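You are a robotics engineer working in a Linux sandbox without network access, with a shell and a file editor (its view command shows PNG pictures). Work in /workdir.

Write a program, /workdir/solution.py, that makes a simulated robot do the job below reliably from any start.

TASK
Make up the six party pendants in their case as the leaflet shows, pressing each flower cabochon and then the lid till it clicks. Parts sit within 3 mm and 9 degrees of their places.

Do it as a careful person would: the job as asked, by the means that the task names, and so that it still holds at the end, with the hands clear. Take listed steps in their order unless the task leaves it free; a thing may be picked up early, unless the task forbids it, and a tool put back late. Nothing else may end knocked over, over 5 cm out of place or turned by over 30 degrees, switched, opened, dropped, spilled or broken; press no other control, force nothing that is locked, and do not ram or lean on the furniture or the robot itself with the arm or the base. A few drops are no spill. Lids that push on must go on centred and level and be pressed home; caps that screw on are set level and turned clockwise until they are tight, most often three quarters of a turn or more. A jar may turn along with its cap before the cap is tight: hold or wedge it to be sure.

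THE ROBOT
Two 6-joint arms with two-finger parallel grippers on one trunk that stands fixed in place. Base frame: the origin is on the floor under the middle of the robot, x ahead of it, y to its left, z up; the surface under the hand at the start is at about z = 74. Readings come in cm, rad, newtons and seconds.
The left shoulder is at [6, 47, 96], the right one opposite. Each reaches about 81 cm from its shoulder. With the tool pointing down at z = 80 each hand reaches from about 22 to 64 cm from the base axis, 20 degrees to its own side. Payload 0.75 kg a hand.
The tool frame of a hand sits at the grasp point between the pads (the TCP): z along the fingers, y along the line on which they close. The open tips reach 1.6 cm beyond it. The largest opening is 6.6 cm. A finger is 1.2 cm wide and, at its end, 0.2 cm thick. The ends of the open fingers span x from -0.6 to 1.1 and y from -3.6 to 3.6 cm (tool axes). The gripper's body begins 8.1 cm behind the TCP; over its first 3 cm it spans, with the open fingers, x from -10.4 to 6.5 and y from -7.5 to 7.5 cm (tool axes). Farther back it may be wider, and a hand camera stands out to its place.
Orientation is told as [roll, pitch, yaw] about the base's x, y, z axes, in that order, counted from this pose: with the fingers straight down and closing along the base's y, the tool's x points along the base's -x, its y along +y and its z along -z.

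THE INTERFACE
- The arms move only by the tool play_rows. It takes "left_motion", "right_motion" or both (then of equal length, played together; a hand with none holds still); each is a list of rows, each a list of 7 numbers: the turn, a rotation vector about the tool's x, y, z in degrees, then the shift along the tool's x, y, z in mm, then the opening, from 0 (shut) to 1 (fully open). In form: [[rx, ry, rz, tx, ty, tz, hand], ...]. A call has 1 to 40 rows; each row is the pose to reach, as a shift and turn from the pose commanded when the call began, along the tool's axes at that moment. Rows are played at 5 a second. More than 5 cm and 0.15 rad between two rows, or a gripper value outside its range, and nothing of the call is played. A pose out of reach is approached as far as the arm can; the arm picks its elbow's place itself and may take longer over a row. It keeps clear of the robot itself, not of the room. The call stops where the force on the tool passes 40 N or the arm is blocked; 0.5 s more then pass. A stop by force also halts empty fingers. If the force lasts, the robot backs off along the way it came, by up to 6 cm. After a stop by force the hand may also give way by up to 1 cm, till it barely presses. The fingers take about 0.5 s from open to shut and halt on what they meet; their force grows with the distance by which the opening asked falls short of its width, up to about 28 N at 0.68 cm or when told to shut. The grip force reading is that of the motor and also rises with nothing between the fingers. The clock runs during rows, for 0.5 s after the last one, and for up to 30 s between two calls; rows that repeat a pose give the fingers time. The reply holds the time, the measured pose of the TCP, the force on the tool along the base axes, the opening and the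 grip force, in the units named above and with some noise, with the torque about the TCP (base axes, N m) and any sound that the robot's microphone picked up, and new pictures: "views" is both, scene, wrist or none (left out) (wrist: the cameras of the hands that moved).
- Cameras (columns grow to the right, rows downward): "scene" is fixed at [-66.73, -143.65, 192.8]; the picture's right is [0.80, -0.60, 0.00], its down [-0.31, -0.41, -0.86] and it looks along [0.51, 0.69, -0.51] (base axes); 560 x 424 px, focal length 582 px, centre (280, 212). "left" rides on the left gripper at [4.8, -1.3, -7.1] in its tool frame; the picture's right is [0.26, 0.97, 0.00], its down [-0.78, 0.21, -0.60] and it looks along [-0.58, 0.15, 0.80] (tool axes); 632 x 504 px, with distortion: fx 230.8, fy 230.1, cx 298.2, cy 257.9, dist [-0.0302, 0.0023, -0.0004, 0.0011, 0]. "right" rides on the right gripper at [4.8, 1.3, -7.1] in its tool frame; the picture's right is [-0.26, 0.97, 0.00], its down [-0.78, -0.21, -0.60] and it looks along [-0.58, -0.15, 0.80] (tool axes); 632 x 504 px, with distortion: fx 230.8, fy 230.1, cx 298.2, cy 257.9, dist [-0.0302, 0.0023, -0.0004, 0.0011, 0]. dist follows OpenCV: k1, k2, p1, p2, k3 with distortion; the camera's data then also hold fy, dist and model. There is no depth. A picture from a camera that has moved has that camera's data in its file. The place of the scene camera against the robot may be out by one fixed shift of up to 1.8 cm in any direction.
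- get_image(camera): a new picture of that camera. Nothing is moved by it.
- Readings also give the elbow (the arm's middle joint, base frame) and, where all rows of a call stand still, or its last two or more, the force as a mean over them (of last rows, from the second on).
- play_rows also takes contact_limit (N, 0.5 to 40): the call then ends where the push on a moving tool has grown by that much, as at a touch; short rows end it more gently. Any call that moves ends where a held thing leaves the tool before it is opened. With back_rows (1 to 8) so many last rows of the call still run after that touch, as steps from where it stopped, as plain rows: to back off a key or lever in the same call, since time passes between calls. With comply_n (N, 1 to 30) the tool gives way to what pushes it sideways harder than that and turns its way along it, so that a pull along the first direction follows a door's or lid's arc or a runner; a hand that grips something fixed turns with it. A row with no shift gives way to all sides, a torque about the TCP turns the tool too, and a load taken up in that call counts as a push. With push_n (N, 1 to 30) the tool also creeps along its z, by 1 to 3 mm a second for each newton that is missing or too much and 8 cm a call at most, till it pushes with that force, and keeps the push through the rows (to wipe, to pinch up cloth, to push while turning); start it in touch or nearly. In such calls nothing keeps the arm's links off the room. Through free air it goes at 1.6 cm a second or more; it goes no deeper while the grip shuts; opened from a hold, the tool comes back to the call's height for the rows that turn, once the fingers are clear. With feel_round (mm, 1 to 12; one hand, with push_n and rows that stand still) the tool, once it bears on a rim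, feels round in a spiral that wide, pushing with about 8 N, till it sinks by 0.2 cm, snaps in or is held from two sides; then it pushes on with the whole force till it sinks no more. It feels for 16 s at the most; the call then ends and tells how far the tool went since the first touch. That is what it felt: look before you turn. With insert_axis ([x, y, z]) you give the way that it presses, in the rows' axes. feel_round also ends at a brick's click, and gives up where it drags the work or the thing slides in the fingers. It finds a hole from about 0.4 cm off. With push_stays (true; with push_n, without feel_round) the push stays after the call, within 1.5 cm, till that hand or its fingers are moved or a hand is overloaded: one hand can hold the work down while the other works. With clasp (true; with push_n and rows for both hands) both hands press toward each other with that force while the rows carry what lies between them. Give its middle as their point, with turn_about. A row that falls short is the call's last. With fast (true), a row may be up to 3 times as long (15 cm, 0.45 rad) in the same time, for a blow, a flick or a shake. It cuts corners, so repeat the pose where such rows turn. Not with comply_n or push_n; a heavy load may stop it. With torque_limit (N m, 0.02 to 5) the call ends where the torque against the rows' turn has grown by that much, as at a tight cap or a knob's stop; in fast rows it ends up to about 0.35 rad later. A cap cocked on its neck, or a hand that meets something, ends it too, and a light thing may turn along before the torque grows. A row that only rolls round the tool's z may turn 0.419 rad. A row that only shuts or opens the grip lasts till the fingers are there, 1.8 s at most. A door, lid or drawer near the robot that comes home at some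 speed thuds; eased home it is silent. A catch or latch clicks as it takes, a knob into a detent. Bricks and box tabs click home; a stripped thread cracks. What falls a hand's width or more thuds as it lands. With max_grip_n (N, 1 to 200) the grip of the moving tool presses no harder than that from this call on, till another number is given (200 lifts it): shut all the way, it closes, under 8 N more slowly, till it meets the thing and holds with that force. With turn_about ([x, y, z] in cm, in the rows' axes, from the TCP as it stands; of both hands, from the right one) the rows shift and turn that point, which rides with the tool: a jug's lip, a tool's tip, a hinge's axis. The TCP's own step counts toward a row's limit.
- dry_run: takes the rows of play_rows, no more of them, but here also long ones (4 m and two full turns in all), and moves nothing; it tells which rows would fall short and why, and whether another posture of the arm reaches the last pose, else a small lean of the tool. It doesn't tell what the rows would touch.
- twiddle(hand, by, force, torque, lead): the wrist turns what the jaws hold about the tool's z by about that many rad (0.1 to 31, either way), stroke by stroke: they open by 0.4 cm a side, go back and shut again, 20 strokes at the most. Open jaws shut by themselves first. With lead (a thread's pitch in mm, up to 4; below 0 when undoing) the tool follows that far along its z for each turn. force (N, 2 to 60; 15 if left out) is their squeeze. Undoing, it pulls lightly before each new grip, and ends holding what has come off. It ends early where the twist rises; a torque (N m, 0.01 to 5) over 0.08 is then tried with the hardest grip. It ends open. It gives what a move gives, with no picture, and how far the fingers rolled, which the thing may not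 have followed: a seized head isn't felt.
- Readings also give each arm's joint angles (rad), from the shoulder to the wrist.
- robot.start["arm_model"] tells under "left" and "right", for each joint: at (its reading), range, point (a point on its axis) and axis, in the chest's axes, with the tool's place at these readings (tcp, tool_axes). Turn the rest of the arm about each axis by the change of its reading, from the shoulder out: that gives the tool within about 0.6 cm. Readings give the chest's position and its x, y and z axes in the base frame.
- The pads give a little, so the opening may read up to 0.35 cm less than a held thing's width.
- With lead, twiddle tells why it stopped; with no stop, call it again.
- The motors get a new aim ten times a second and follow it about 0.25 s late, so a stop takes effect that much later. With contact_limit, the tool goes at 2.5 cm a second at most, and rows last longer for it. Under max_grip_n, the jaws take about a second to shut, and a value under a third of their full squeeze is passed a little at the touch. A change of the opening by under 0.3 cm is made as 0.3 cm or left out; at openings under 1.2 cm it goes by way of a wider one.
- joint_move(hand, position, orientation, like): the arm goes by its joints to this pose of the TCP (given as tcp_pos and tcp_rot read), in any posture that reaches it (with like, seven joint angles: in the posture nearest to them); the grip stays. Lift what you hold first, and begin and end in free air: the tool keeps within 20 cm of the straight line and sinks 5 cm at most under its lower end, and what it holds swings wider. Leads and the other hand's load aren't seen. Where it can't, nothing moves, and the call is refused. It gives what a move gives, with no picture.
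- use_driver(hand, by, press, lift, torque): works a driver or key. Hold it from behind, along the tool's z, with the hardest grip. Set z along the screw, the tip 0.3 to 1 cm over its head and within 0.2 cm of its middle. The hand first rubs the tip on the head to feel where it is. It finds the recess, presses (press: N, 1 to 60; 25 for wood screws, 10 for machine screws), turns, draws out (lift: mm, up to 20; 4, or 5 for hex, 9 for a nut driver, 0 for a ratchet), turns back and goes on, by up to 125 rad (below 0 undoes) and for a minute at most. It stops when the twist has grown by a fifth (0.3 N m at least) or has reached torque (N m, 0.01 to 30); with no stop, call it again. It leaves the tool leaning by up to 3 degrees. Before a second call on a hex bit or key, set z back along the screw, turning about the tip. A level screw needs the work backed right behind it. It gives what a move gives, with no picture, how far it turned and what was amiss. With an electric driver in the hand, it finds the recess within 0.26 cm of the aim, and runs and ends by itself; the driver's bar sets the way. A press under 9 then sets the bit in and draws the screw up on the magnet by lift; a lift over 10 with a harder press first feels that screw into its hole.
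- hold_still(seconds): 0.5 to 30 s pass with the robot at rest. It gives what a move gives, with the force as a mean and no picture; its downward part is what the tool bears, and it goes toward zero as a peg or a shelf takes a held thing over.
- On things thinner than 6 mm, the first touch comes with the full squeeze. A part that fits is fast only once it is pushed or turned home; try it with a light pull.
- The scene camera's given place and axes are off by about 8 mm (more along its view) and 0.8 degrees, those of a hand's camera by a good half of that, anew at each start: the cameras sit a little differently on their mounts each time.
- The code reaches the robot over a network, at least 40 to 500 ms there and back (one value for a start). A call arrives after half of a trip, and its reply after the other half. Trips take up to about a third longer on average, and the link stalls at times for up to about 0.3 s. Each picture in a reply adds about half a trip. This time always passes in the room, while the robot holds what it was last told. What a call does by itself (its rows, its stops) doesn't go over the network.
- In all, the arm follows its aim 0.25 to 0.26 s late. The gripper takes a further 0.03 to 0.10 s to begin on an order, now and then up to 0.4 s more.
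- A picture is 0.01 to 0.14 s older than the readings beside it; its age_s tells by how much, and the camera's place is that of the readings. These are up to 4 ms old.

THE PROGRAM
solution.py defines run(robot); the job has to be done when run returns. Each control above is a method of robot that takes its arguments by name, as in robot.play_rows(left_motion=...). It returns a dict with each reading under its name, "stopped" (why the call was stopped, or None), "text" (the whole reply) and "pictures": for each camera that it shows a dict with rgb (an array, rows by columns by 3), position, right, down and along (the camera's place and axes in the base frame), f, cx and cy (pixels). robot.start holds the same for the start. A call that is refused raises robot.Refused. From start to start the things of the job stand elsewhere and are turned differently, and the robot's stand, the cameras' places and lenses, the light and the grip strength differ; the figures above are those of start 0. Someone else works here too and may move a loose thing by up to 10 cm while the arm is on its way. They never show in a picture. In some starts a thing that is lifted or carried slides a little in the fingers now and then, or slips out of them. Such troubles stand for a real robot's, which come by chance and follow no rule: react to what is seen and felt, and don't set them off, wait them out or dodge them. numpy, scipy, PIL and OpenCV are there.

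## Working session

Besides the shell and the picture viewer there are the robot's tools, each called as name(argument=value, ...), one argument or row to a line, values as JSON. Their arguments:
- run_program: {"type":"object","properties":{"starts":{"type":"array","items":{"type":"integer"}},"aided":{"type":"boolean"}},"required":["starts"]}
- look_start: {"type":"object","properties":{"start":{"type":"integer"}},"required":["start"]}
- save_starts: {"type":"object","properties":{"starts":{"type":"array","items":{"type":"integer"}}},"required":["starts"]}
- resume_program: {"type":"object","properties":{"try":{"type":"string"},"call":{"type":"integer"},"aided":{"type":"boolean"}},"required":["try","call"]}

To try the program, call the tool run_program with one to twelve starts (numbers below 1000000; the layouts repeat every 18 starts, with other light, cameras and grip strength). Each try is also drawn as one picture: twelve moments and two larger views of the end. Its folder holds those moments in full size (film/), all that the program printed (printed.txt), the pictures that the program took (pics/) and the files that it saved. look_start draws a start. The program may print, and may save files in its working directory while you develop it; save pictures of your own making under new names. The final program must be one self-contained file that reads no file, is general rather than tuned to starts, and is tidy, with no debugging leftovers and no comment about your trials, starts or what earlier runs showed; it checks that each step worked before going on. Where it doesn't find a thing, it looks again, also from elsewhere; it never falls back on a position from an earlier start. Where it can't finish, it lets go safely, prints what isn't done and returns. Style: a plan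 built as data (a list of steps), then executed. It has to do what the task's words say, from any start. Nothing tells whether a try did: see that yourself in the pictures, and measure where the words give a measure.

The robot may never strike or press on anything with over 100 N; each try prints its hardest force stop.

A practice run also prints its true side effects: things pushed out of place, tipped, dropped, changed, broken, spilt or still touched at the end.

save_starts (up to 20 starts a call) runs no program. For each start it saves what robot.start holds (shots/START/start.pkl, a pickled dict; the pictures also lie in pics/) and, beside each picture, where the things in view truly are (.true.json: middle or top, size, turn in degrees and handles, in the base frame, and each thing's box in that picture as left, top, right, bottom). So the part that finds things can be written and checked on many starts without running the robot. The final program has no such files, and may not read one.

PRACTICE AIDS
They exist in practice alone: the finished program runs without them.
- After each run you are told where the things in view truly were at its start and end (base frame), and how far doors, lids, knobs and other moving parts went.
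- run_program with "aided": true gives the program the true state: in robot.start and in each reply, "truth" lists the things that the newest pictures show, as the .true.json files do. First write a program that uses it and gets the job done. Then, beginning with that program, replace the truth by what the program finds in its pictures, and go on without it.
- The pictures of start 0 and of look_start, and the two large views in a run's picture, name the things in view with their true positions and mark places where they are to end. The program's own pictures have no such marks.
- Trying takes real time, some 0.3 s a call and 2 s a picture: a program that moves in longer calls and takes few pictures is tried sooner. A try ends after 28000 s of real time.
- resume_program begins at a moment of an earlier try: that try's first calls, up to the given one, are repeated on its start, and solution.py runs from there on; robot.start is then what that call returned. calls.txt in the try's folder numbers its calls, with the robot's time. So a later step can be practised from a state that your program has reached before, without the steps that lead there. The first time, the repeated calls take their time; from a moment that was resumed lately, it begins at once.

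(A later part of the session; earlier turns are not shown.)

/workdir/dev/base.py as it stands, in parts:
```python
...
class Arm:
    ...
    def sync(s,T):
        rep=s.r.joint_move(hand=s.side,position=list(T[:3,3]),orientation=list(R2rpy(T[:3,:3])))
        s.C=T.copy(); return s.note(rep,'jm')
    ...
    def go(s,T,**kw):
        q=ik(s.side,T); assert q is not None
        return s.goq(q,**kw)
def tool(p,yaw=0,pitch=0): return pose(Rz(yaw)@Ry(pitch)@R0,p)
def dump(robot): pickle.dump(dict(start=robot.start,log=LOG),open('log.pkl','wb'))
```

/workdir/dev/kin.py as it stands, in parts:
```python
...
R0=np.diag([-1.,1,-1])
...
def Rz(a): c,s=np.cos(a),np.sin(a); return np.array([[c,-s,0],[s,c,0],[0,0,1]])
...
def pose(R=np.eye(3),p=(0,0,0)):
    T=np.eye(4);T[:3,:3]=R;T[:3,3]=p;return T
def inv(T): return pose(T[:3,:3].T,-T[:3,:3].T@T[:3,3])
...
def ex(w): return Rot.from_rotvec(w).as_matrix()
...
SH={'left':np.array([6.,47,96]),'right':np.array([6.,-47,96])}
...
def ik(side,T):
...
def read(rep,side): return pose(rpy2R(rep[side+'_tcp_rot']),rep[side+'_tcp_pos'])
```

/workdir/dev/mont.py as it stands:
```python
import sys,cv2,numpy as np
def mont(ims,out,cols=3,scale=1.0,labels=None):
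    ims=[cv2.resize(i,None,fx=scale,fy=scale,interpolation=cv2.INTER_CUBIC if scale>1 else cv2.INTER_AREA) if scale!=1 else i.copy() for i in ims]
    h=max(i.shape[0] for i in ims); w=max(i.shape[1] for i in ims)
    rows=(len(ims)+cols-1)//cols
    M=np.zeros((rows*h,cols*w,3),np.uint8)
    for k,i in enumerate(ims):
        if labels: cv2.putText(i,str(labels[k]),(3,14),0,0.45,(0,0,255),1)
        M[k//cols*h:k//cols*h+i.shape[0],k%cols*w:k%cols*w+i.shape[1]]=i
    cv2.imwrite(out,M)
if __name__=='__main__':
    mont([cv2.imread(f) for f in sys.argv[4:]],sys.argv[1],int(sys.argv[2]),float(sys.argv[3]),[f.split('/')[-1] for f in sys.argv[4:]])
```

View /workdir/pics/a.png

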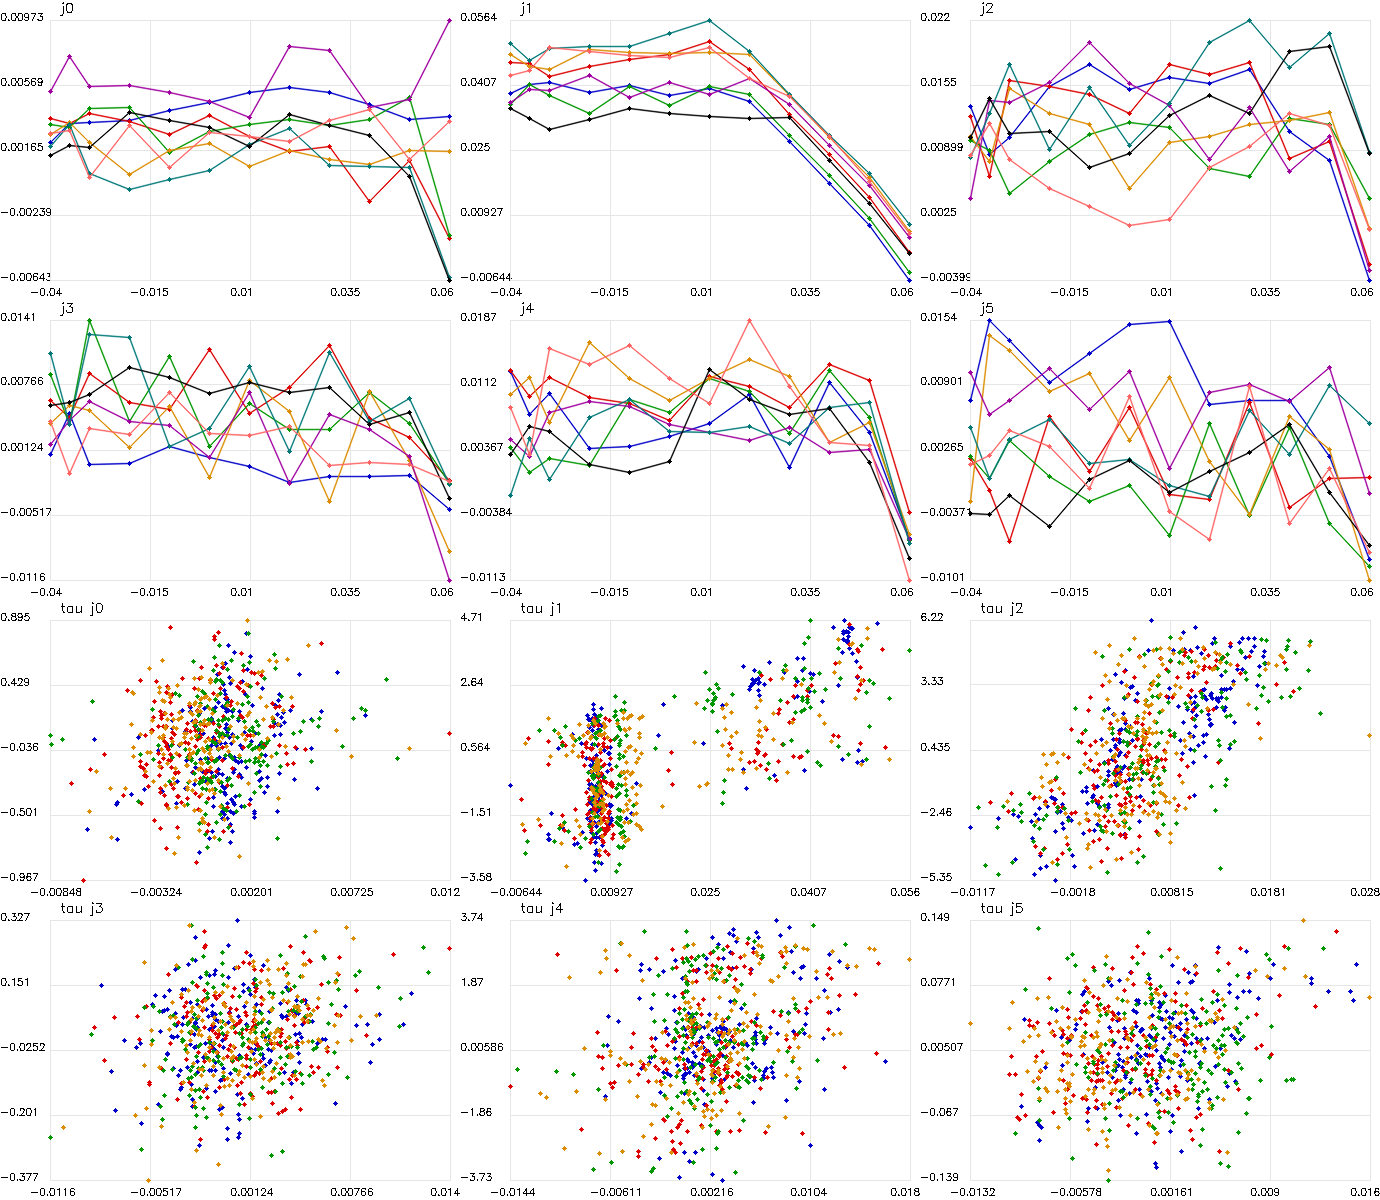

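```bash
cd /workdir; cat > dev/k4.py <<'EOF'
import pickle,sys
sys.path.insert(0,'dev')
from kin import *
np.set_printoptions(precision=3,suppress=True,linewidth=170)
log=pickle.load(open(f'runs/004_start0/log.pkl','rb'))['log']
side='left'
E=[e for e in log if e['side']==side][16:16+72]
q0=ik(side,log[0]['C'])
for e in E:
    T=read(e['rep'],side)
    qq=np.array(e['rep'][side+'_joint angles'])[[0,1,3,4,5,6]]*[-1,1,1,-1,1,-1]
    print(e['kind'],((ik(side,e['C'])-q0)*1000).round().astype(int),((ik(side,T)-q0)*1000).round().astype(int),((qq-q0)*1000).round().astype(int),((T[:3,3]-e['C'][:3,3])*10).round(1),e['rep'][side+'_force'],e['rep']['t'])
EOF
python3 dev/k4.py
```

```text
j0 [60  0  0  0  0  0] [64 32 15 -3  2  4] [64 33 14 -2  3  5] [ -7.4   4.1 -15.5] [0.6, 0.4, -6.7] 21.7
j0 [50  0  0  0  0  0] [54 32 13 -2  1 -1] [54 33 14 -2  3  1] [ -6.8   4.  -15.3] [-3.2, 2.6, -8.0] 22.5
j0 [40  0  0  0  0  0] [44 32 13 -2  1  1] [45 33 14 -2  3  1] [ -6.5   4.4 -15.1] [-1.7, 0.8, -6.6] 23.3
j0 [30  0  0  0  0  0] [35 32 12 -2  2  0] [36 33 12 -2  3  1] [ -6.2   4.6 -15.1] [-3.2, 1.4, -6.5] 24.1
j0 [20  0  0  0  0  0] [26 33 11 -2  3  1] [26 33 12 -2  3  1] [ -5.8   4.7 -14.9] [-2.7, 0.4, -6.5] 24.9
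j0 [10  0  0  0  0  0] [15 33 10 -2  3  1] [15 33 12 -2  3  1] [ -5.8   4.6 -14.8] [-2.7, 2.0, -6.2] 25.7
j0 [0 0 0 0 0 0] [ 5 33 10 -2  4 -1] [ 5 33 12 -2  1  1] [ -5.8   4.4 -14.7] [-1.6, 2.3, -5.8] 26.5
j0 [-10   0   0   0   0   0] [-6 32 12 -2  3  1] [-5 33 12 -3  1  1] [ -6.2   4.5 -14.8] [-2.7, 2.0, -6.6] 27.3
j0 [-20   0   0   0   0   0] [-16  33  10  -2   3  -1] [-16  33  12  -3   1   0] [ -5.9   4.2 -14.8] [1.4, 0.2, -6.1] 28.1
j0 [-30   0   0   0   0   0] [-27  33  11  -2   3  -2] [-26  33  12  -2   1  -2] [ -6.    4.2 -14.9] [-0.1, 0.7, -7.1] 28.9
j0 [-35   0   0   0   0   0] [-32  31  12  -1   1  -3] [-32  33  12  -2   1   0] [ -5.9   4.4 -14.8] [0.6, -0.2, -6.8] 29.7
j0 [-40   0   0   0   0   0] [-38  31  12  -1   1  -2] [-37  33  12  -2   1   0] [ -6.1   4.1 -14.7] [-0.1, 0.9, -6.3] 30.6
j1 [ 0 60  0  0  0  0] [-5 54 12  0 -3 -2] [-5 56 12  0 -2 -2] [-3.7 -0.3 -0.3] [-4.4, 0.9, 3.5] 31.4
j1 [ 0 50  0  0  0  0] [-2 57 10  0 -1 -1] [ 0 57 12 -2 -1  1] [-4.2  1.4 -4.9] [-6.3, 1.9, 2.1] 32.2
j1 [ 0 40  0  0  0  0] [-1 57 10  2 -1  1] [ 0 57 12  2 -1  1] [-5.   2.2 -8.8] [-1.0, 0.8, -2.3] 33.0
j1 [ 0 30  0  0  0  0] [-1 57 10  2 -1  1] [ 0 57 12  2 -1  1] [ -5.7   2.8 -12.5] [-3.5, 2.1, -4.1] 33.8
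j1 [ 0 20  0  0  0  0] [-1 57 11  2 -1  1] [ 0 57 12  2 -1  1] [ -6.6   3.2 -16.3] [-1.2, 1.3, -8.2] 34.6
j1 [ 0 10  0  0  0  0] [-1 50 11  1  0  1] [ 0 51 10  2  1  1] [ -7.    3.2 -17.5] [-1.8, 1.7, -9.6] 35.5
j1 [0 0 0 0 0 0] [-2 38  9  2  0 -1] [ 0 38 10  2 -1  1] [ -6.3   2.7 -16.7] [4.0, -1.3, -6.1] 36.4
j1 [  0 -10   0   0   0   0] [-1 31 11  2 -2  0] [ 0 31 10  2 -1  1] [ -6.4   2.9 -18. ] [-0.2, -0.2, -7.2] 37.2
j1 [  0 -20   0   0   0   0] [-2 19  9  2  1  0] [ 0 19 10  0 -1  1] [ -6.1   2.6 -17. ] [2.6, -2.0, -7.5] 38.0
j1 [  0 -30   0   0   0   0] [-2 11  9  3  0 -2] [ 0 12 10  0 -1  1] [ -5.9   2.5 -17.9] [-1.6, 0.7, -8.5] 38.8
j1 [  0 -35   0   0   0   0] [-1  6 10  0  0  0] [ 0  7 10  0 -1  1] [ -6.    2.6 -18. ] [0.6, -0.9, -8.3] 39.6
j1 [  0 -40   0   0   0   0] [-1 -1 10 -1 -1  2] [ 0  0 10  0 -1  1] [ -5.7   2.5 -17.4] [3.1, -1.8, -6.7] 40.4
j2 [ 0  0 60  0  0  0] [ 2  5 56 -2 -3  5] [ 1  5 57 -2 -2  5] [ 1.6 -0.4 -0.9] [1.7, -2.1, 5.3] 41.2
j2 [ 0  0 50  0  0  0] [ 2  6 58 -1 -4  5] [ 3  7 59 -2 -2  5] [-2.2  1.8 -3.9] [-8.2, 2.5, 0.9] 42.0
j2 [ 0  0 40  0  0  0] [ 1  8 51 -1 -1  2] [ 3  7 52 -2 -2  7] [-4.   2.3 -5.3] [-12.8, 5.2, -0.2] 42.8
j2 [ 0  0 30  0  0  0] [ 1  6 47  1 -3  1] [ 1  9 47  0 -2  3] [-5.5  3.1 -6.4] [-9.7, 5.8, 0.5] 43.6
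j2 [ 0  0 20  0  0  0] [ 2  7 36 -3 -3  4] [ 3  9 36 -3 -2  7] [-5.   3.  -6.6] [-11.2, 4.2, -0.8] 44.4
j2 [ 0  0 10  0  0  0] [ 2  6 26 -1 -4  2] [ 1  9 26 -2 -2  3] [-4.9  3.  -6.3] [-10.9, 6.5, -1.7] 45.2
j2 [0 0 0 0 0 0] [ 2  6 15 -4 -3  4] [ 1  9 14 -3 -2  5] [-4.7  2.3 -6. ] [-13.0, 5.3, -1.8] 46.0
j2 [  0   0 -10   0   0   0] [ 1  7  7 -1 -2 -1] [ 1  9  8 -2 -2  1] [-5.8  3.  -7.2] [-10.1, 6.0, -1.8] 46.8
j2 [  0   0 -20   0   0   0] [ 0  7 -5 -1  0 -2] [ 0  9 -4  0 -1 -2] [-5.4  2.6 -6.5] [-9.6, 4.5, -1.0] 47.6
j2 [  0   0 -30   0   0   0] [  0   6 -20   1   1  -5] [  0   9 -20  -2   3   0] [-3.9  1.9 -5.2] [-11.7, 5.3, -2.2] 48.6
j2 [  0   0 -35   0   0   0] [  0   7 -27  -1   6  -3] [  1   9 -27  -2   6   0] [-4.2  1.9 -5. ] [-12.2, 4.8, -2.1] 49.5
j2 [  0   0 -40   0   0   0] [  1   6 -27   0   1  -2] [  1   9 -27   0   1  -2] [-4.6  2.8 -6.1] [-8.5, 4.9, 0.1] 50.3
j3 [ 0  0  0 60  0  0] [ 1  8 -7 55  3  2] [ 1  9 -6 54  1  3] [ 1.  -0.7 -1.2] [3.8, -2.6, 3.7] 51.1
j3 [ 0  0  0 50  0  0] [ 2  7 -2 49  1  8] [ 3  9 -2 47  1 10] [ 0.1  0.7 -2.2] [4.3, -3.3, 4.3] 51.9
j3 [ 0  0  0 40  0  0] [ 3  6  0 39 -1  5] [ 3  9  0 38  1  5] [ 0.   0.9 -2.4] [1.3, -1.2, 2.1] 52.7
j3 [ 0  0  0 30  0  0] [ 3  6  1 29  0  4] [ 3  9  1 28  1  5] [-0.3  1.4 -2.7] [4.2, -3.4, 5.1] 53.5
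j3 [ 0  0  0 20  0  0] [ 4  7 -1 18  1  6] [ 3  9  1 19  1  5] [-0.   1.2 -2.6] [1.7, -0.4, 3.1] 54.3
j3 [ 0  0  0 10  0  0] [ 3  7  1 10  1  3] [3 9 1 9 1 5] [-0.5  1.4 -2.8] [1.3, -1.4, 1.8] 55.1
j3 [0 0 0 0 0 0] [ 1  7  0  1  1 -1] [ 3  9  1 -2  1  3] [-0.4  0.9 -2.6] [1.6, -1.0, 2.9] 55.9
j3 [  0   0   0 -10   0   0] [ 1  6  1 -8  0  4] [  1   9   1 -10   1   7] [-0.5  1.  -2.6] [2.9, -0.7, 4.5] 56.7
j3 [  0   0   0 -20   0   0] [  2   7   1 -20   0   5] [  1   9   1 -21   1   7] [-0.4  0.8 -2.6] [2.3, -1.5, 2.5] 57.5
j3 [  0   0   0 -30   0   0] [  2   6   2 -30   0   3] [  1   9   1 -30   1   5] [-0.9  1.1 -2.9] [3.6, -0.7, 2.9] 58.3
j3 [  0   0   0 -35   0   0] [  2   6   2 -30   0   3] [  1   9   1 -31   1   5] [-0.5  1.8 -2.9] [3.1, -1.4, 3.5] 59.1
j3 [  0   0   0 -40   0   0] [  2   7   0 -39   0   3] [  1   9   1 -40   1   5] [-0.2  1.  -2.8] [2.9, -1.0, 3.3] 59.9
j4 [ 0  0  0  0 60  0] [ 0  7  1 -3 53 -2] [ 1  9  1 -5 53  0] [ 0.2 -0.7 -2.9] [4.8, -2.4, 3.7] 60.7
j4 [ 0  0  0  0 50  0] [ 1  7  0 -3 56  1] [ 1  9  1 -3 55  0] [-1.8  0.7 -2.7] [1.8, -2.1, 3.4] 61.5
j4 [ 0  0  0  0 40  0] [ 0  7  1 -2 52 -2] [ 1  9  1 -3 52  0] [-2.9  1.  -2.8] [-0.2, -0.5, 3.3] 62.3
j4 [ 0  0  0  0 30  0] [ 0  6  5  0 32 -2] [ 1  9  5  0 32  0] [-2.3  1.2 -3.4] [5.5, -2.0, 3.8] 63.1
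j4 [ 0  0  0  0 20  0] [ 1  7  3 -3 30 -1] [ 1  9  5 -2 29  0] [-3.4  1.5 -3.3] [-1.4, 1.5, 2.9] 63.9
j4 [ 0  0  0  0 10  0] [ 1  6  4  0 17 -4] [ 1  9  5  0 17 -2] [-2.7  1.7 -3.3] [1.0, 1.5, 2.3] 64.7
j4 [0 0 0 0 0 0] [ 1  6  5 -3  5  4] [ 1  9  5 -3  6  5] [-3.2  1.3 -3.6] [0.9, -0.2, 3.5] 65.6
j4 [  0   0   0   0 -10   0] [ 2  7  4 -2 -6  6] [ 1  9  5  0 -6  5] [-2.4  1.6 -3.6] [1.5, 0.5, 3.0] 66.4
j4 [  0   0   0   0 -20   0] [  1   6   5  -5 -16   6] [  1   9   5  -3 -15   5] [-2.8  1.1 -3.5] [0.3, 0.3, 2.5] 67.2
j4 [  0   0   0   0 -30   0] [  0   6   4   2 -20  -1] [  1   9   5   0 -20   3] [-3.6  2.1 -3.5] [-2.9, 2.1, 3.1] 68.2
j4 [  0   0   0   0 -35   0] [  1   7   4  -3 -27   3] [  1   9   5  -5 -27   5] [-3.2  1.3 -3.5] [-1.4, -0.8, 1.7] 69.0
j4 [  0   0   0   0 -40   0] [  1   7   4  -3 -27   3] [  1   9   5  -5 -29   5] [-4.1  1.8 -3.6] [-4.5, 1.1, 1.1] 69.8
j5 [ 0  0  0  0  0 60] [ 1  7  3 -3  0 52] [ 1  9  5 -3 -1 54] [-1.5  0.5 -3.3] [-5.6, 4.2, 0.7] 70.6
j5 [ 0  0  0  0  0 50] [ 1  7  3 -3  0 52] [ 1  9  5 -3 -1 56] [-1.6  0.6 -3.3] [-3.4, 1.5, 0.5] 71.4
j5 [ 0  0  0  0  0 40] [ 1  7  3 -3  1 47] [ 1  9  5 -3 -1 50] [-1.7  0.6 -3.3] [-2.7, 0.9, 0.6] 72.2
j5 [ 0  0  0  0  0 30] [ 1  7  3 -3  0 37] [ 1  9  5 -3 -1 40] [-1.6  0.7 -3.3] [-4.5, 1.1, 0.0] 73.0
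j5 [ 0  0  0  0  0 20] [ 2  6  4 -3  0 27] [ 3  9  5 -3  1 29] [-1.6  0.9 -3.3] [-4.4, 2.4, 0.5] 73.8
j5 [ 0  0  0  0  0 10] [ 2  7  3 -4  1 25] [ 3  9  5 -3  1 26] [-1.7  1.  -3.6] [-4.3, 2.4, 0.7] 74.6
j5 [0 0 0 0 0 0] [ 3  7  3 -4  1 15] [ 3  9  5 -3  1 15] [-1.6  1.2 -3.6] [-3.6, 1.0, 1.9] 75.4
j5 [  0   0   0   0   0 -10] [ 3  7  3 -4  1  2] [ 3  9  5 -3  1  3] [-1.6  1.2 -3.6] [-2.8, 1.4, 3.0] 76.2
j5 [  0   0   0   0   0 -20] [  3   7   3  -4   1 -11] [  3   9   5  -3   1 -11] [-1.6  1.2 -3.6] [-0.2, -0.3, 1.5] 77.0
j5 [  0   0   0   0   0 -30] [  2   8   3  -3   2 -17] [  3   9   5  -3   1 -14] [-1.6  1.2 -3.6] [0.9, -0.8, 2.0] 77.8
j5 [  0   0   0   0   0 -35] [  3   8   3  -3   2 -20] [  3   9   5  -3   1 -18] [-1.6  1.2 -3.6] [1.1, -1.0, 1.1] 78.6
j5 [  0   0   0   0   0 -40] [  4   8   3  -4   2 -33] [  5   9   5  -3   1 -32] [-1.4  1.5 -3.6] [1.2, -1.0, 1.1] 79.4
```

```bash
cd /workdir; cat >> dev/base.py <<'EOF'
def okq(q):
    return q is not None and q[2]>0.5 and abs(q[3])<2.9 and 0.25<q[4]<2.1 and abs(q[5])<2.9 and q[1]<1.18
def tilted(side,p,yaw,t):
    d=np.array(p[:2])-SH[side][:2]; d=d/np.linalg.norm(d)
    return pose(ex(-t*np.array([-d[1],d[0],0]))@Rz(yaw)@R0,p)
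EOF
cat > solution.py <<'EOF'
import sys
sys.path.insert(0,'/workdir/dev')
from base import *
def run(robot):
    rng=np.random.default_rng(0)
    tr={t['name'].split()[0]:t for t in robot.start['truth']}
    cx,cy=tr['long']['centre'][:2]
    A={s:Arm(robot,s) for s in ('left','right')}
    A['right'].sync(tool([30,-40,100]))
    for side,sg in (('left',1),('right',-1)):
        a=A[side]
        a.sync(tool([38,sg*25,95]))
        P=[]
        while len(P)<36:
            z=rng.choice([81,83,88,95])
            p=[cx+rng.uniform(-7,4),cy+rng.uniform(-12,20)*sg,z]
            T=tilted(side,p,rng.uniform(-np.pi,np.pi),rng.uniform(-.2,.5))
            if okq(ik(side,T)): P.append(T)
        P.sort(key=lambda T:ik(side,T)[5])
        for T in P:
            up=a.C.copy(); up[2,3]=max(up[2,3],86)
            if okq(ik(side,up)): a.go(up,hold=0,kind='via')
            up=T.copy(); up[2,3]=max(up[2,3],86)
            if okq(ik(side,up)): a.go(up,hold=0,kind='via')
            a.go(T,views='wrist',hold=2,kind='case')
        a.go(tool([38,sg*25,90]))
        for n,t in tr.items():
            if ('setting' if sg>0 else 'cabochon') not in t['name'] or t['tilt']: continue
            c=np.array(t['centre'])
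            for yaw in (-1.6,0,1.6):
                yaw=yaw+np.arctan2(c[1]-sg*47,c[0]-6)
                for tl in (0,.15,.3,.45):
                    T=tilted(side,c+[2.5*np.cos(yaw),2.5*np.sin(yaw),4.5],yaw,tl)
                    if okq(ik(side,T)): break
                else: continue
                up=T.copy(); up[2,3]+=5
                a.go(up,hold=0,kind='via'); a.go(T,views='wrist',hold=2,kind=n); a.go(up,hold=0,kind='via')
        a.go(tool([38,sg*25,90]))
        for g in (1,.75,.5,.25,0):
            a.go(tool([38,sg*25,90]),g=g,hold=3,views='wrist',kind='finger')
        a.go(tool([30,sg*40,100]),g=1)
    dump(robot)
EOF
```

```text
(no output)
```

run_program(
  starts=[2,6],
  aided=true,
)

```text
start 2: the program ran to its end; ended at 644 s after 345 calls; force stops 0; side effects: none; picture: runs/005_start2/film.png
truly, at the start (base frame, cm): round pendant setting middle [51.5, 35.9, 75.5], turned -139.0 degrees; square pendant setting middle [28.9, 11.9, 75.5], turned 122.0 degrees; teardrop pendant setting middle [56.8, 16.2, 75.5], turned -136.0 degrees; hexagon pendant setting middle [55.0, 7.0, 75.5], turned -122.0 degrees; oval pendant setting middle [51.7, 27.1, 75.5], turned -125.0 degrees; triangle pendant setting middle [57.2, 39.1, 75.0], turned 3.0 degrees; red flower cabochon middle [30.4, -26.3, 75.7], turned -175.0 degrees; yellow flower cabochon middle [32.0, -19.4, 75.7], turned 139.0 degrees; blue flower cabochon middle [57.0, -10.3, 75.7], turned -105.0 degrees; pink flower cabochon middle [52.8, -3.2, 75.7], turned -99.0 degrees; purple flower cabochon middle [45.6, -29.9, 75.7], turned 55.0 degrees; green flower cabochon middle [57.6, -16.2, 75.7], turned -77.0 degrees; clear pendant case lid middle [36.0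, 4.0, 76.2], turned -90.0 degrees; teal project board middle [43.5, 4.0, 74.5], turned -90.0 degrees; long pendant case middle [47.0, 4.0, 75.8], turned -90.0 degrees
truly, at the end (base frame, cm): round pendant setting middle [51.5, 35.9, 75.5], turned -139.0 degrees; square pendant setting middle [28.9, 11.9, 75.5], turned 122.0 degrees; teardrop pendant setting middle [56.8, 16.2, 75.5], turned -136.0 degrees; hexagon pendant setting middle [55.0, 7.0, 75.5], turned -122.0 degrees; oval pendant setting middle [51.7, 27.1, 75.5], turned -125.0 degrees; triangle pendant setting middle [57.2, 39.1, 75.0], turned 3.0 degrees; red flower cabochon middle [30.4, -26.3, 75.7], turned -175.0 degrees; yellow flower cabochon middle [32.0, -19.4, 75.7], turned 139.0 degrees; blue flower cabochon middle [57.0, -10.3, 75.7], turned -105.0 degrees; pink flower cabochon middle [52.8, -3.2, 75.7], turned -99.0 degrees; purple flower cabochon middle [45.6, -29.9, 75.7], turned 55.0 degrees; green flower cabochon middle [57.6, -16.2, 75.7], turned -77.0 degrees; clear pendant case lid middle [36.0, 4.0, 76.2], turned -90.0 degrees

start 6: the program ran to its end; ended at 530 s after 332 calls; force stops 0; side effects: none; picture: runs/005_start6/film.png
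truly, at the start (base frame, cm): round pendant setting middle [29.1, 19.4, 75.5], turned -133.0 degrees; square pendant setting middle [56.9, 10.4, 75.5], turned 41.0 degrees; teardrop pendant setting middle [29.0, -3.5, 75.5], turned 173.0 degrees; hexagon pendant setting middle [48.6, 31.7, 75.5], turned -35.0 degrees; oval pendant setting middle [31.8, 30.3, 75.5], turned 62.0 degrees; triangle pendant setting middle [56.2, 19.0, 75.5], turned 123.0 degrees; red flower cabochon middle [47.4, -20.1, 75.7], turned -80.0 degrees; yellow flower cabochon middle [41.4, -30.8, 75.3], turned 47.0 degrees; blue flower cabochon middle [58.1, -6.4, 75.7], turned 105.0 degrees; pink flower cabochon middle [27.8, -10.2, 75.2], turned -175.0 degrees; purple flower cabochon middle [46.4, -29.6, 75.7], turned 123.0 degrees; green flower cabochon middle [52.9, -4.9, 75.7], turned -90.0 degrees; clear pendant case lid middle [36.0, 4.0, 76.2], turned -90.0 degrees; teal project board middle [43.5, 4.0, 74.5], turned -90.0 degrees; long pendant case middle [47.0, 4.0, 75.8], turned -90.0 degrees
truly, at the end (base frame, cm): round pendant setting middle [29.1, 19.4, 75.5], turned -133.0 degrees; square pendant setting middle [56.9, 10.4, 75.5], turned 41.0 degrees; teardrop pendant setting middle [29.0, -3.5, 75.5], turned 173.0 degrees; hexagon pendant setting middle [48.6, 31.7, 75.5], turned -35.0 degrees; oval pendant setting middle [31.8, 30.3, 75.5], turned 62.0 degrees; triangle pendant setting middle [56.2, 19.0, 75.5], turned 123.0 degrees; red flower cabochon middle [47.4, -20.1, 75.7], turned -80.0 degrees; yellow flower cabochon middle [41.4, -30.8, 75.3], turned 47.0 degrees; blue flower cabochon middle [58.1, -6.4, 75.7], turned 105.0 degrees; pink flower cabochon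 middle [27.8, -10.2, 75.2], turned -175.0 degrees; purple flower cabochon middle [46.4, -29.6, 75.7], turned 123.0 degrees; green flower cabochon middle [52.9, -4.9, 75.7], turned -90.0 degrees; clear pendant case lid middle [36.0, 4.0, 76.2], turned -90.0 degrees
```

```bash
cd /workdir; cat > dev/cam.py <<'EOF'
import numpy as np,cv2
from kin import *
def campose(c):
    R=np.array([c['right'],c['down'],c['along']],float).T
    u,_,v=np.linalg.svd(R); return pose(u@v,c['position'])
def proj(c,P):
    """camera-frame points -> pixels"""
    x=P[...,0]/P[...,2];y=P[...,1]/P[...,2]
    k1,k2,p1,p2,k3=c.get('dist',[0]*5);r=x*x+y*y;d=1+r*(k1+r*(k2+r*k3))
    return np.stack([c['f']*(x*d+2*p1*x*y+p2*(r+2*x*x))+c['cx'],c.get('fy',c['f'])*(y*d+p1*(r+2*y*y)+2*p2*x*y)+c['cy']],-1)
def xf(T,P): return P@T[:3,:3].T+T[:3,3]
def ortho(c,T,c0,half,z,res,img=None,F=np.eye(4)):
    """top view: x up, y left"""
    hx,hy=half
    xs=c0[0]+hx-np.arange(int(2*hx*res))/res; ys=c0[1]+hy-np.arange(int(2*hy*res))/res
    X,Y=np.meshgrid(xs,ys,indexing='ij');P=xf(inv(T)@F,np.stack([X,Y,np.full_like(X,z)],-1))
    uv=proj(c,P).astype(np.float32); uv[(P[...,2]<0.5)|(np.hypot(P[...,0],P[...,1])>2.3*P[...,2])]=-10
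    return cv2.remap(c['rgb'][...,::-1].copy() if img is None else img,uv[...,0],uv[...,1],cv2.INTER_CUBIC)
EOF
cat > dev/v1.py <<'EOF'
import pickle,sys
sys.path.insert(0,'dev')
from cam import *
from mont import mont
log=pickle.load(open('runs/005_start6/log.pkl','rb'))['log']
ims=[];lab=[]
for k,e in enumerate(log):
    if e['kind'] in ('round','square','teardrop','hexagon','oval','triangle','red','blue','purple','green'):
        c=e['rep']['pictures'][e['side']]
        t=[t for t in e['rep']['truth'] if t['name'].startswith(e['kind'])][0]
        uv=proj(c,xf(inv(campose(c)),np.array(t['centre']))).astype(int)
        im=np.pad(c['rgb'][...,::-1],((100,100),(100,100),(0,0)))[uv[1]+25:uv[1]+175,uv[0]+25:uv[0]+175]
        ims.append(im);lab.append(k)
mont(ims,'pics/a.png',6,2,lab)
EOF
python3 dev/v1.py
```

```text
(no output)
```

View /workdir/pics/a.png

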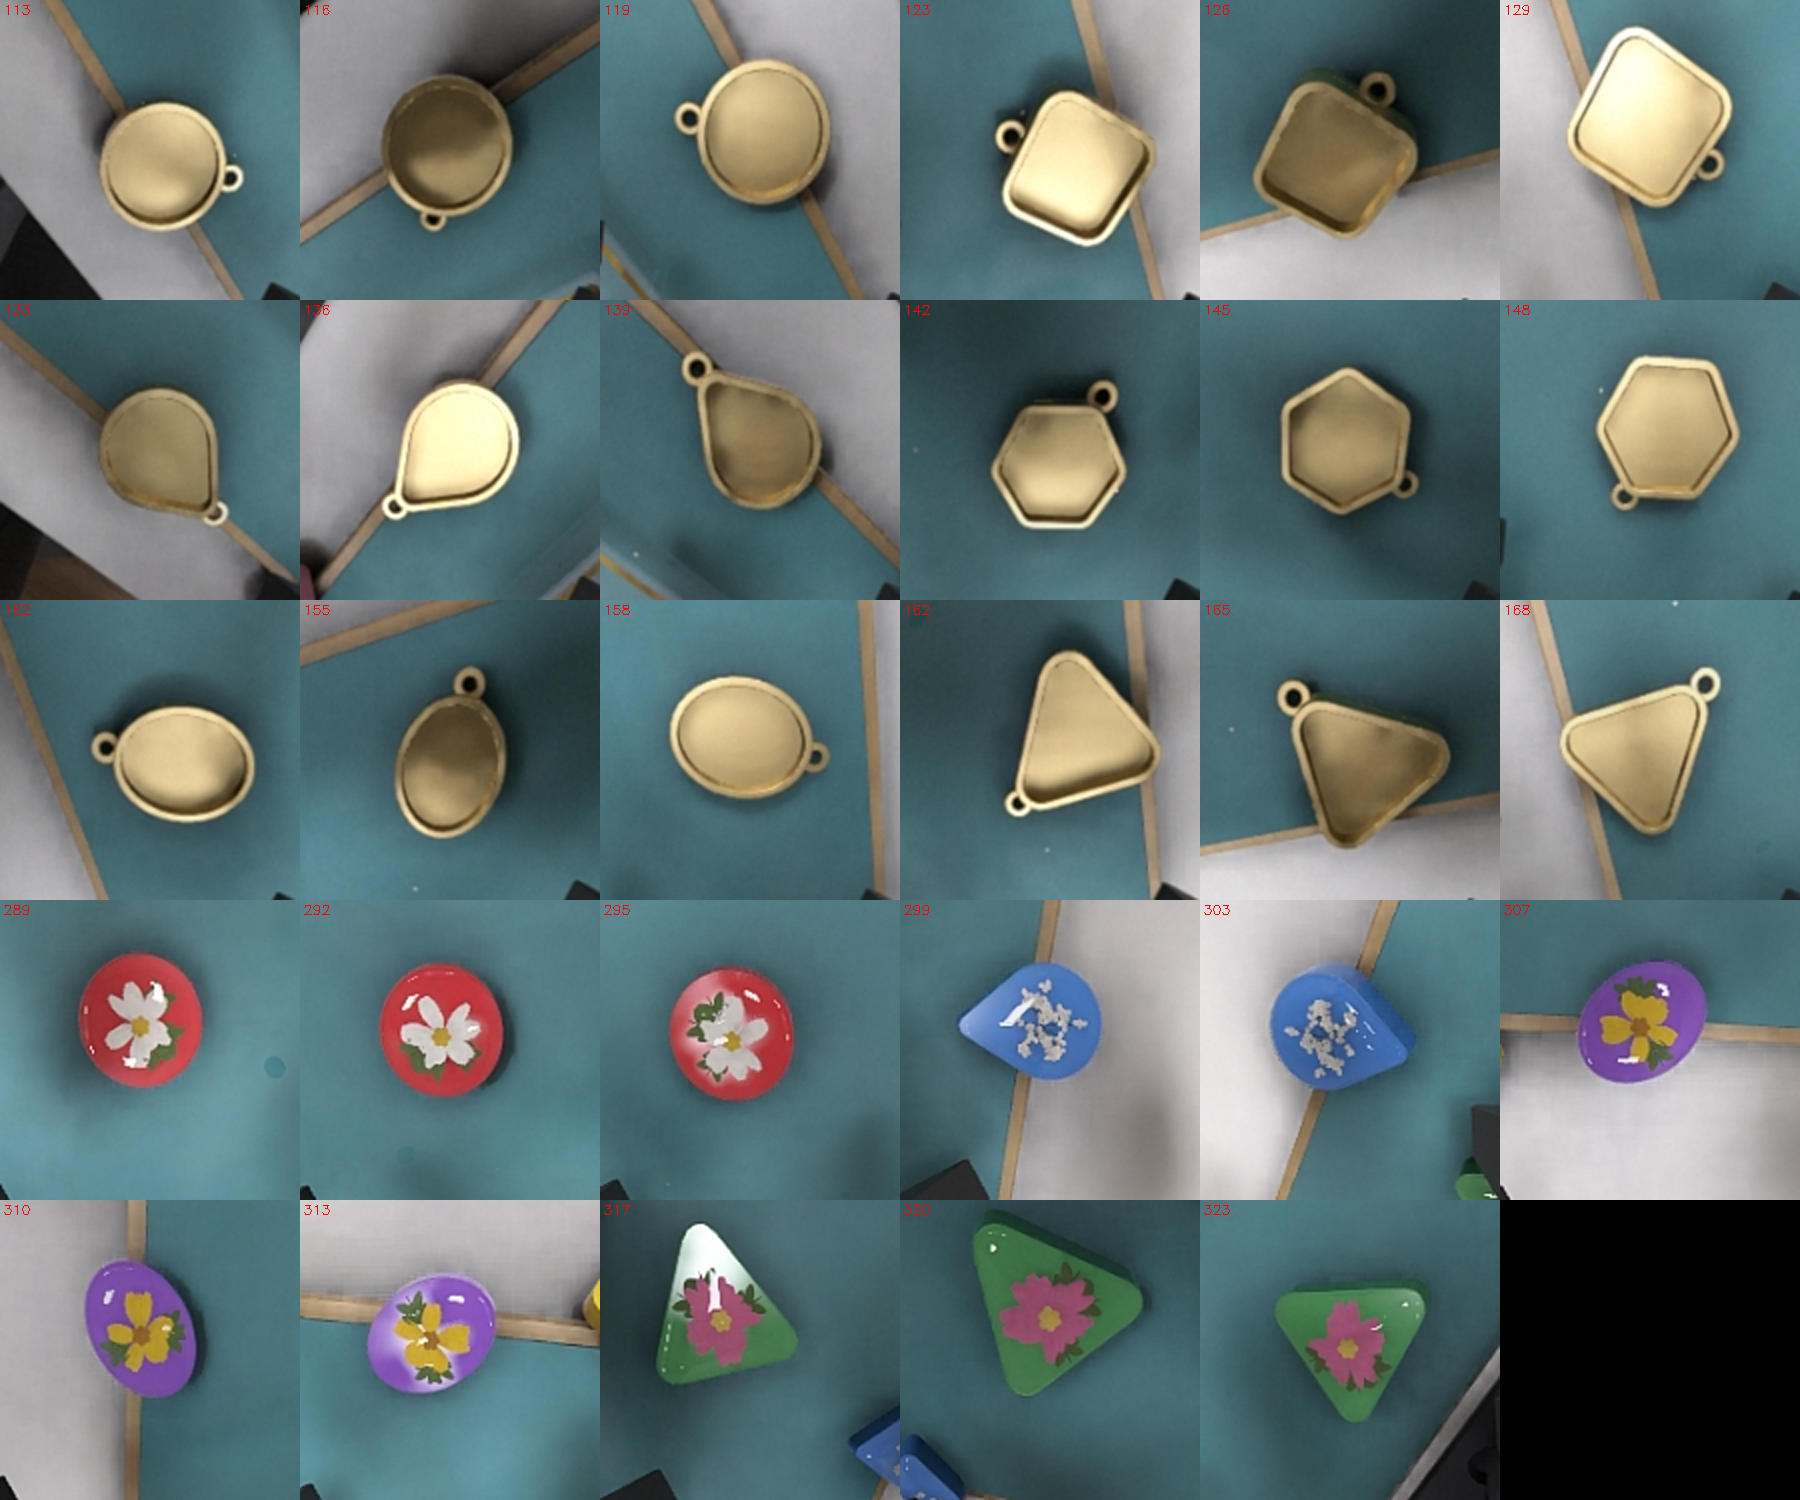

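```bash
cd /workdir; cat > dev/v2.py <<'EOF'
import pickle,sys
sys.path.insert(0,'dev')
from cam import *
from mont import mont
log=pickle.load(open('runs/005_start6/log.pkl','rb'))['log']
ims=[];lab=[]
for k,e in enumerate(log):
    if e['kind']=='case':
        c=e['rep']['pictures'][e['side']]
        ims.append(c['rgb'][...,::-1]);lab.append(k)
mont(ims[:36:2]+ims[36::3],'pics/a.png',6,0.5,lab[:36:2]+lab[36::3])
EOF
python3 dev/v2.py
```

```text
(no output)
```

View /workdir/pics/a.png

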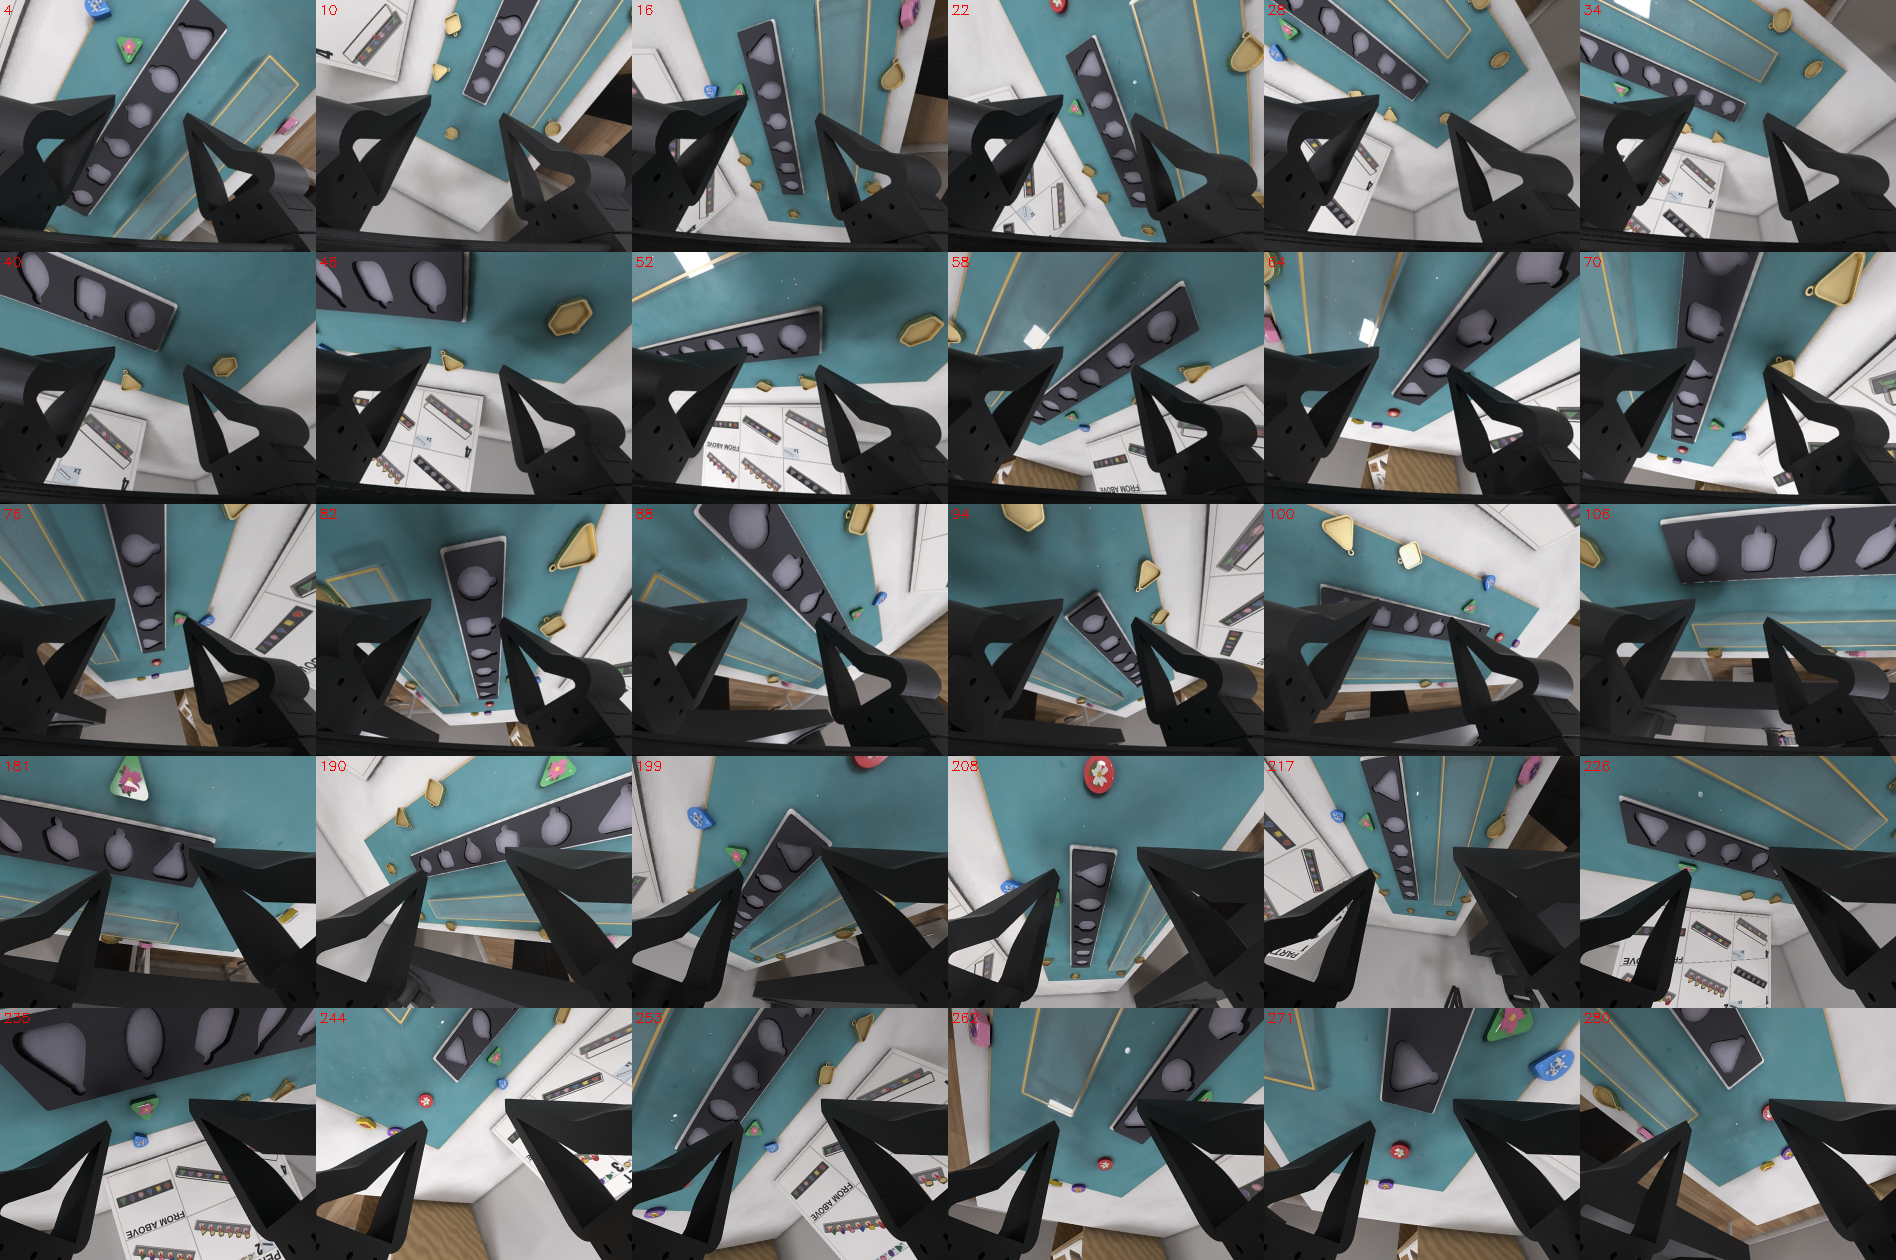

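```bash
cd /workdir; cat > dev/v2.py <<'EOF'
import pickle,sys
sys.path.insert(0,'dev')
from cam import *
from mont import mont
log=pickle.load(open('runs/005_start6/log.pkl','rb'))['log']
def g(k): 
    e=log[k];return cv2.LUT(e['rep']['pictures'][e['side']]['rgb'][...,::-1].copy(),(255*(np.arange(256)/255)**0.7).astype(np.uint8))
mont([g(235)[:220,:320],g(271)[:220,180:500],g(208)[150:370,130:450],g(46)[:220,80:400]],'pics/a.png',2,2.8)
EOF
python3 dev/v2.py
```

```text
(no output)
```

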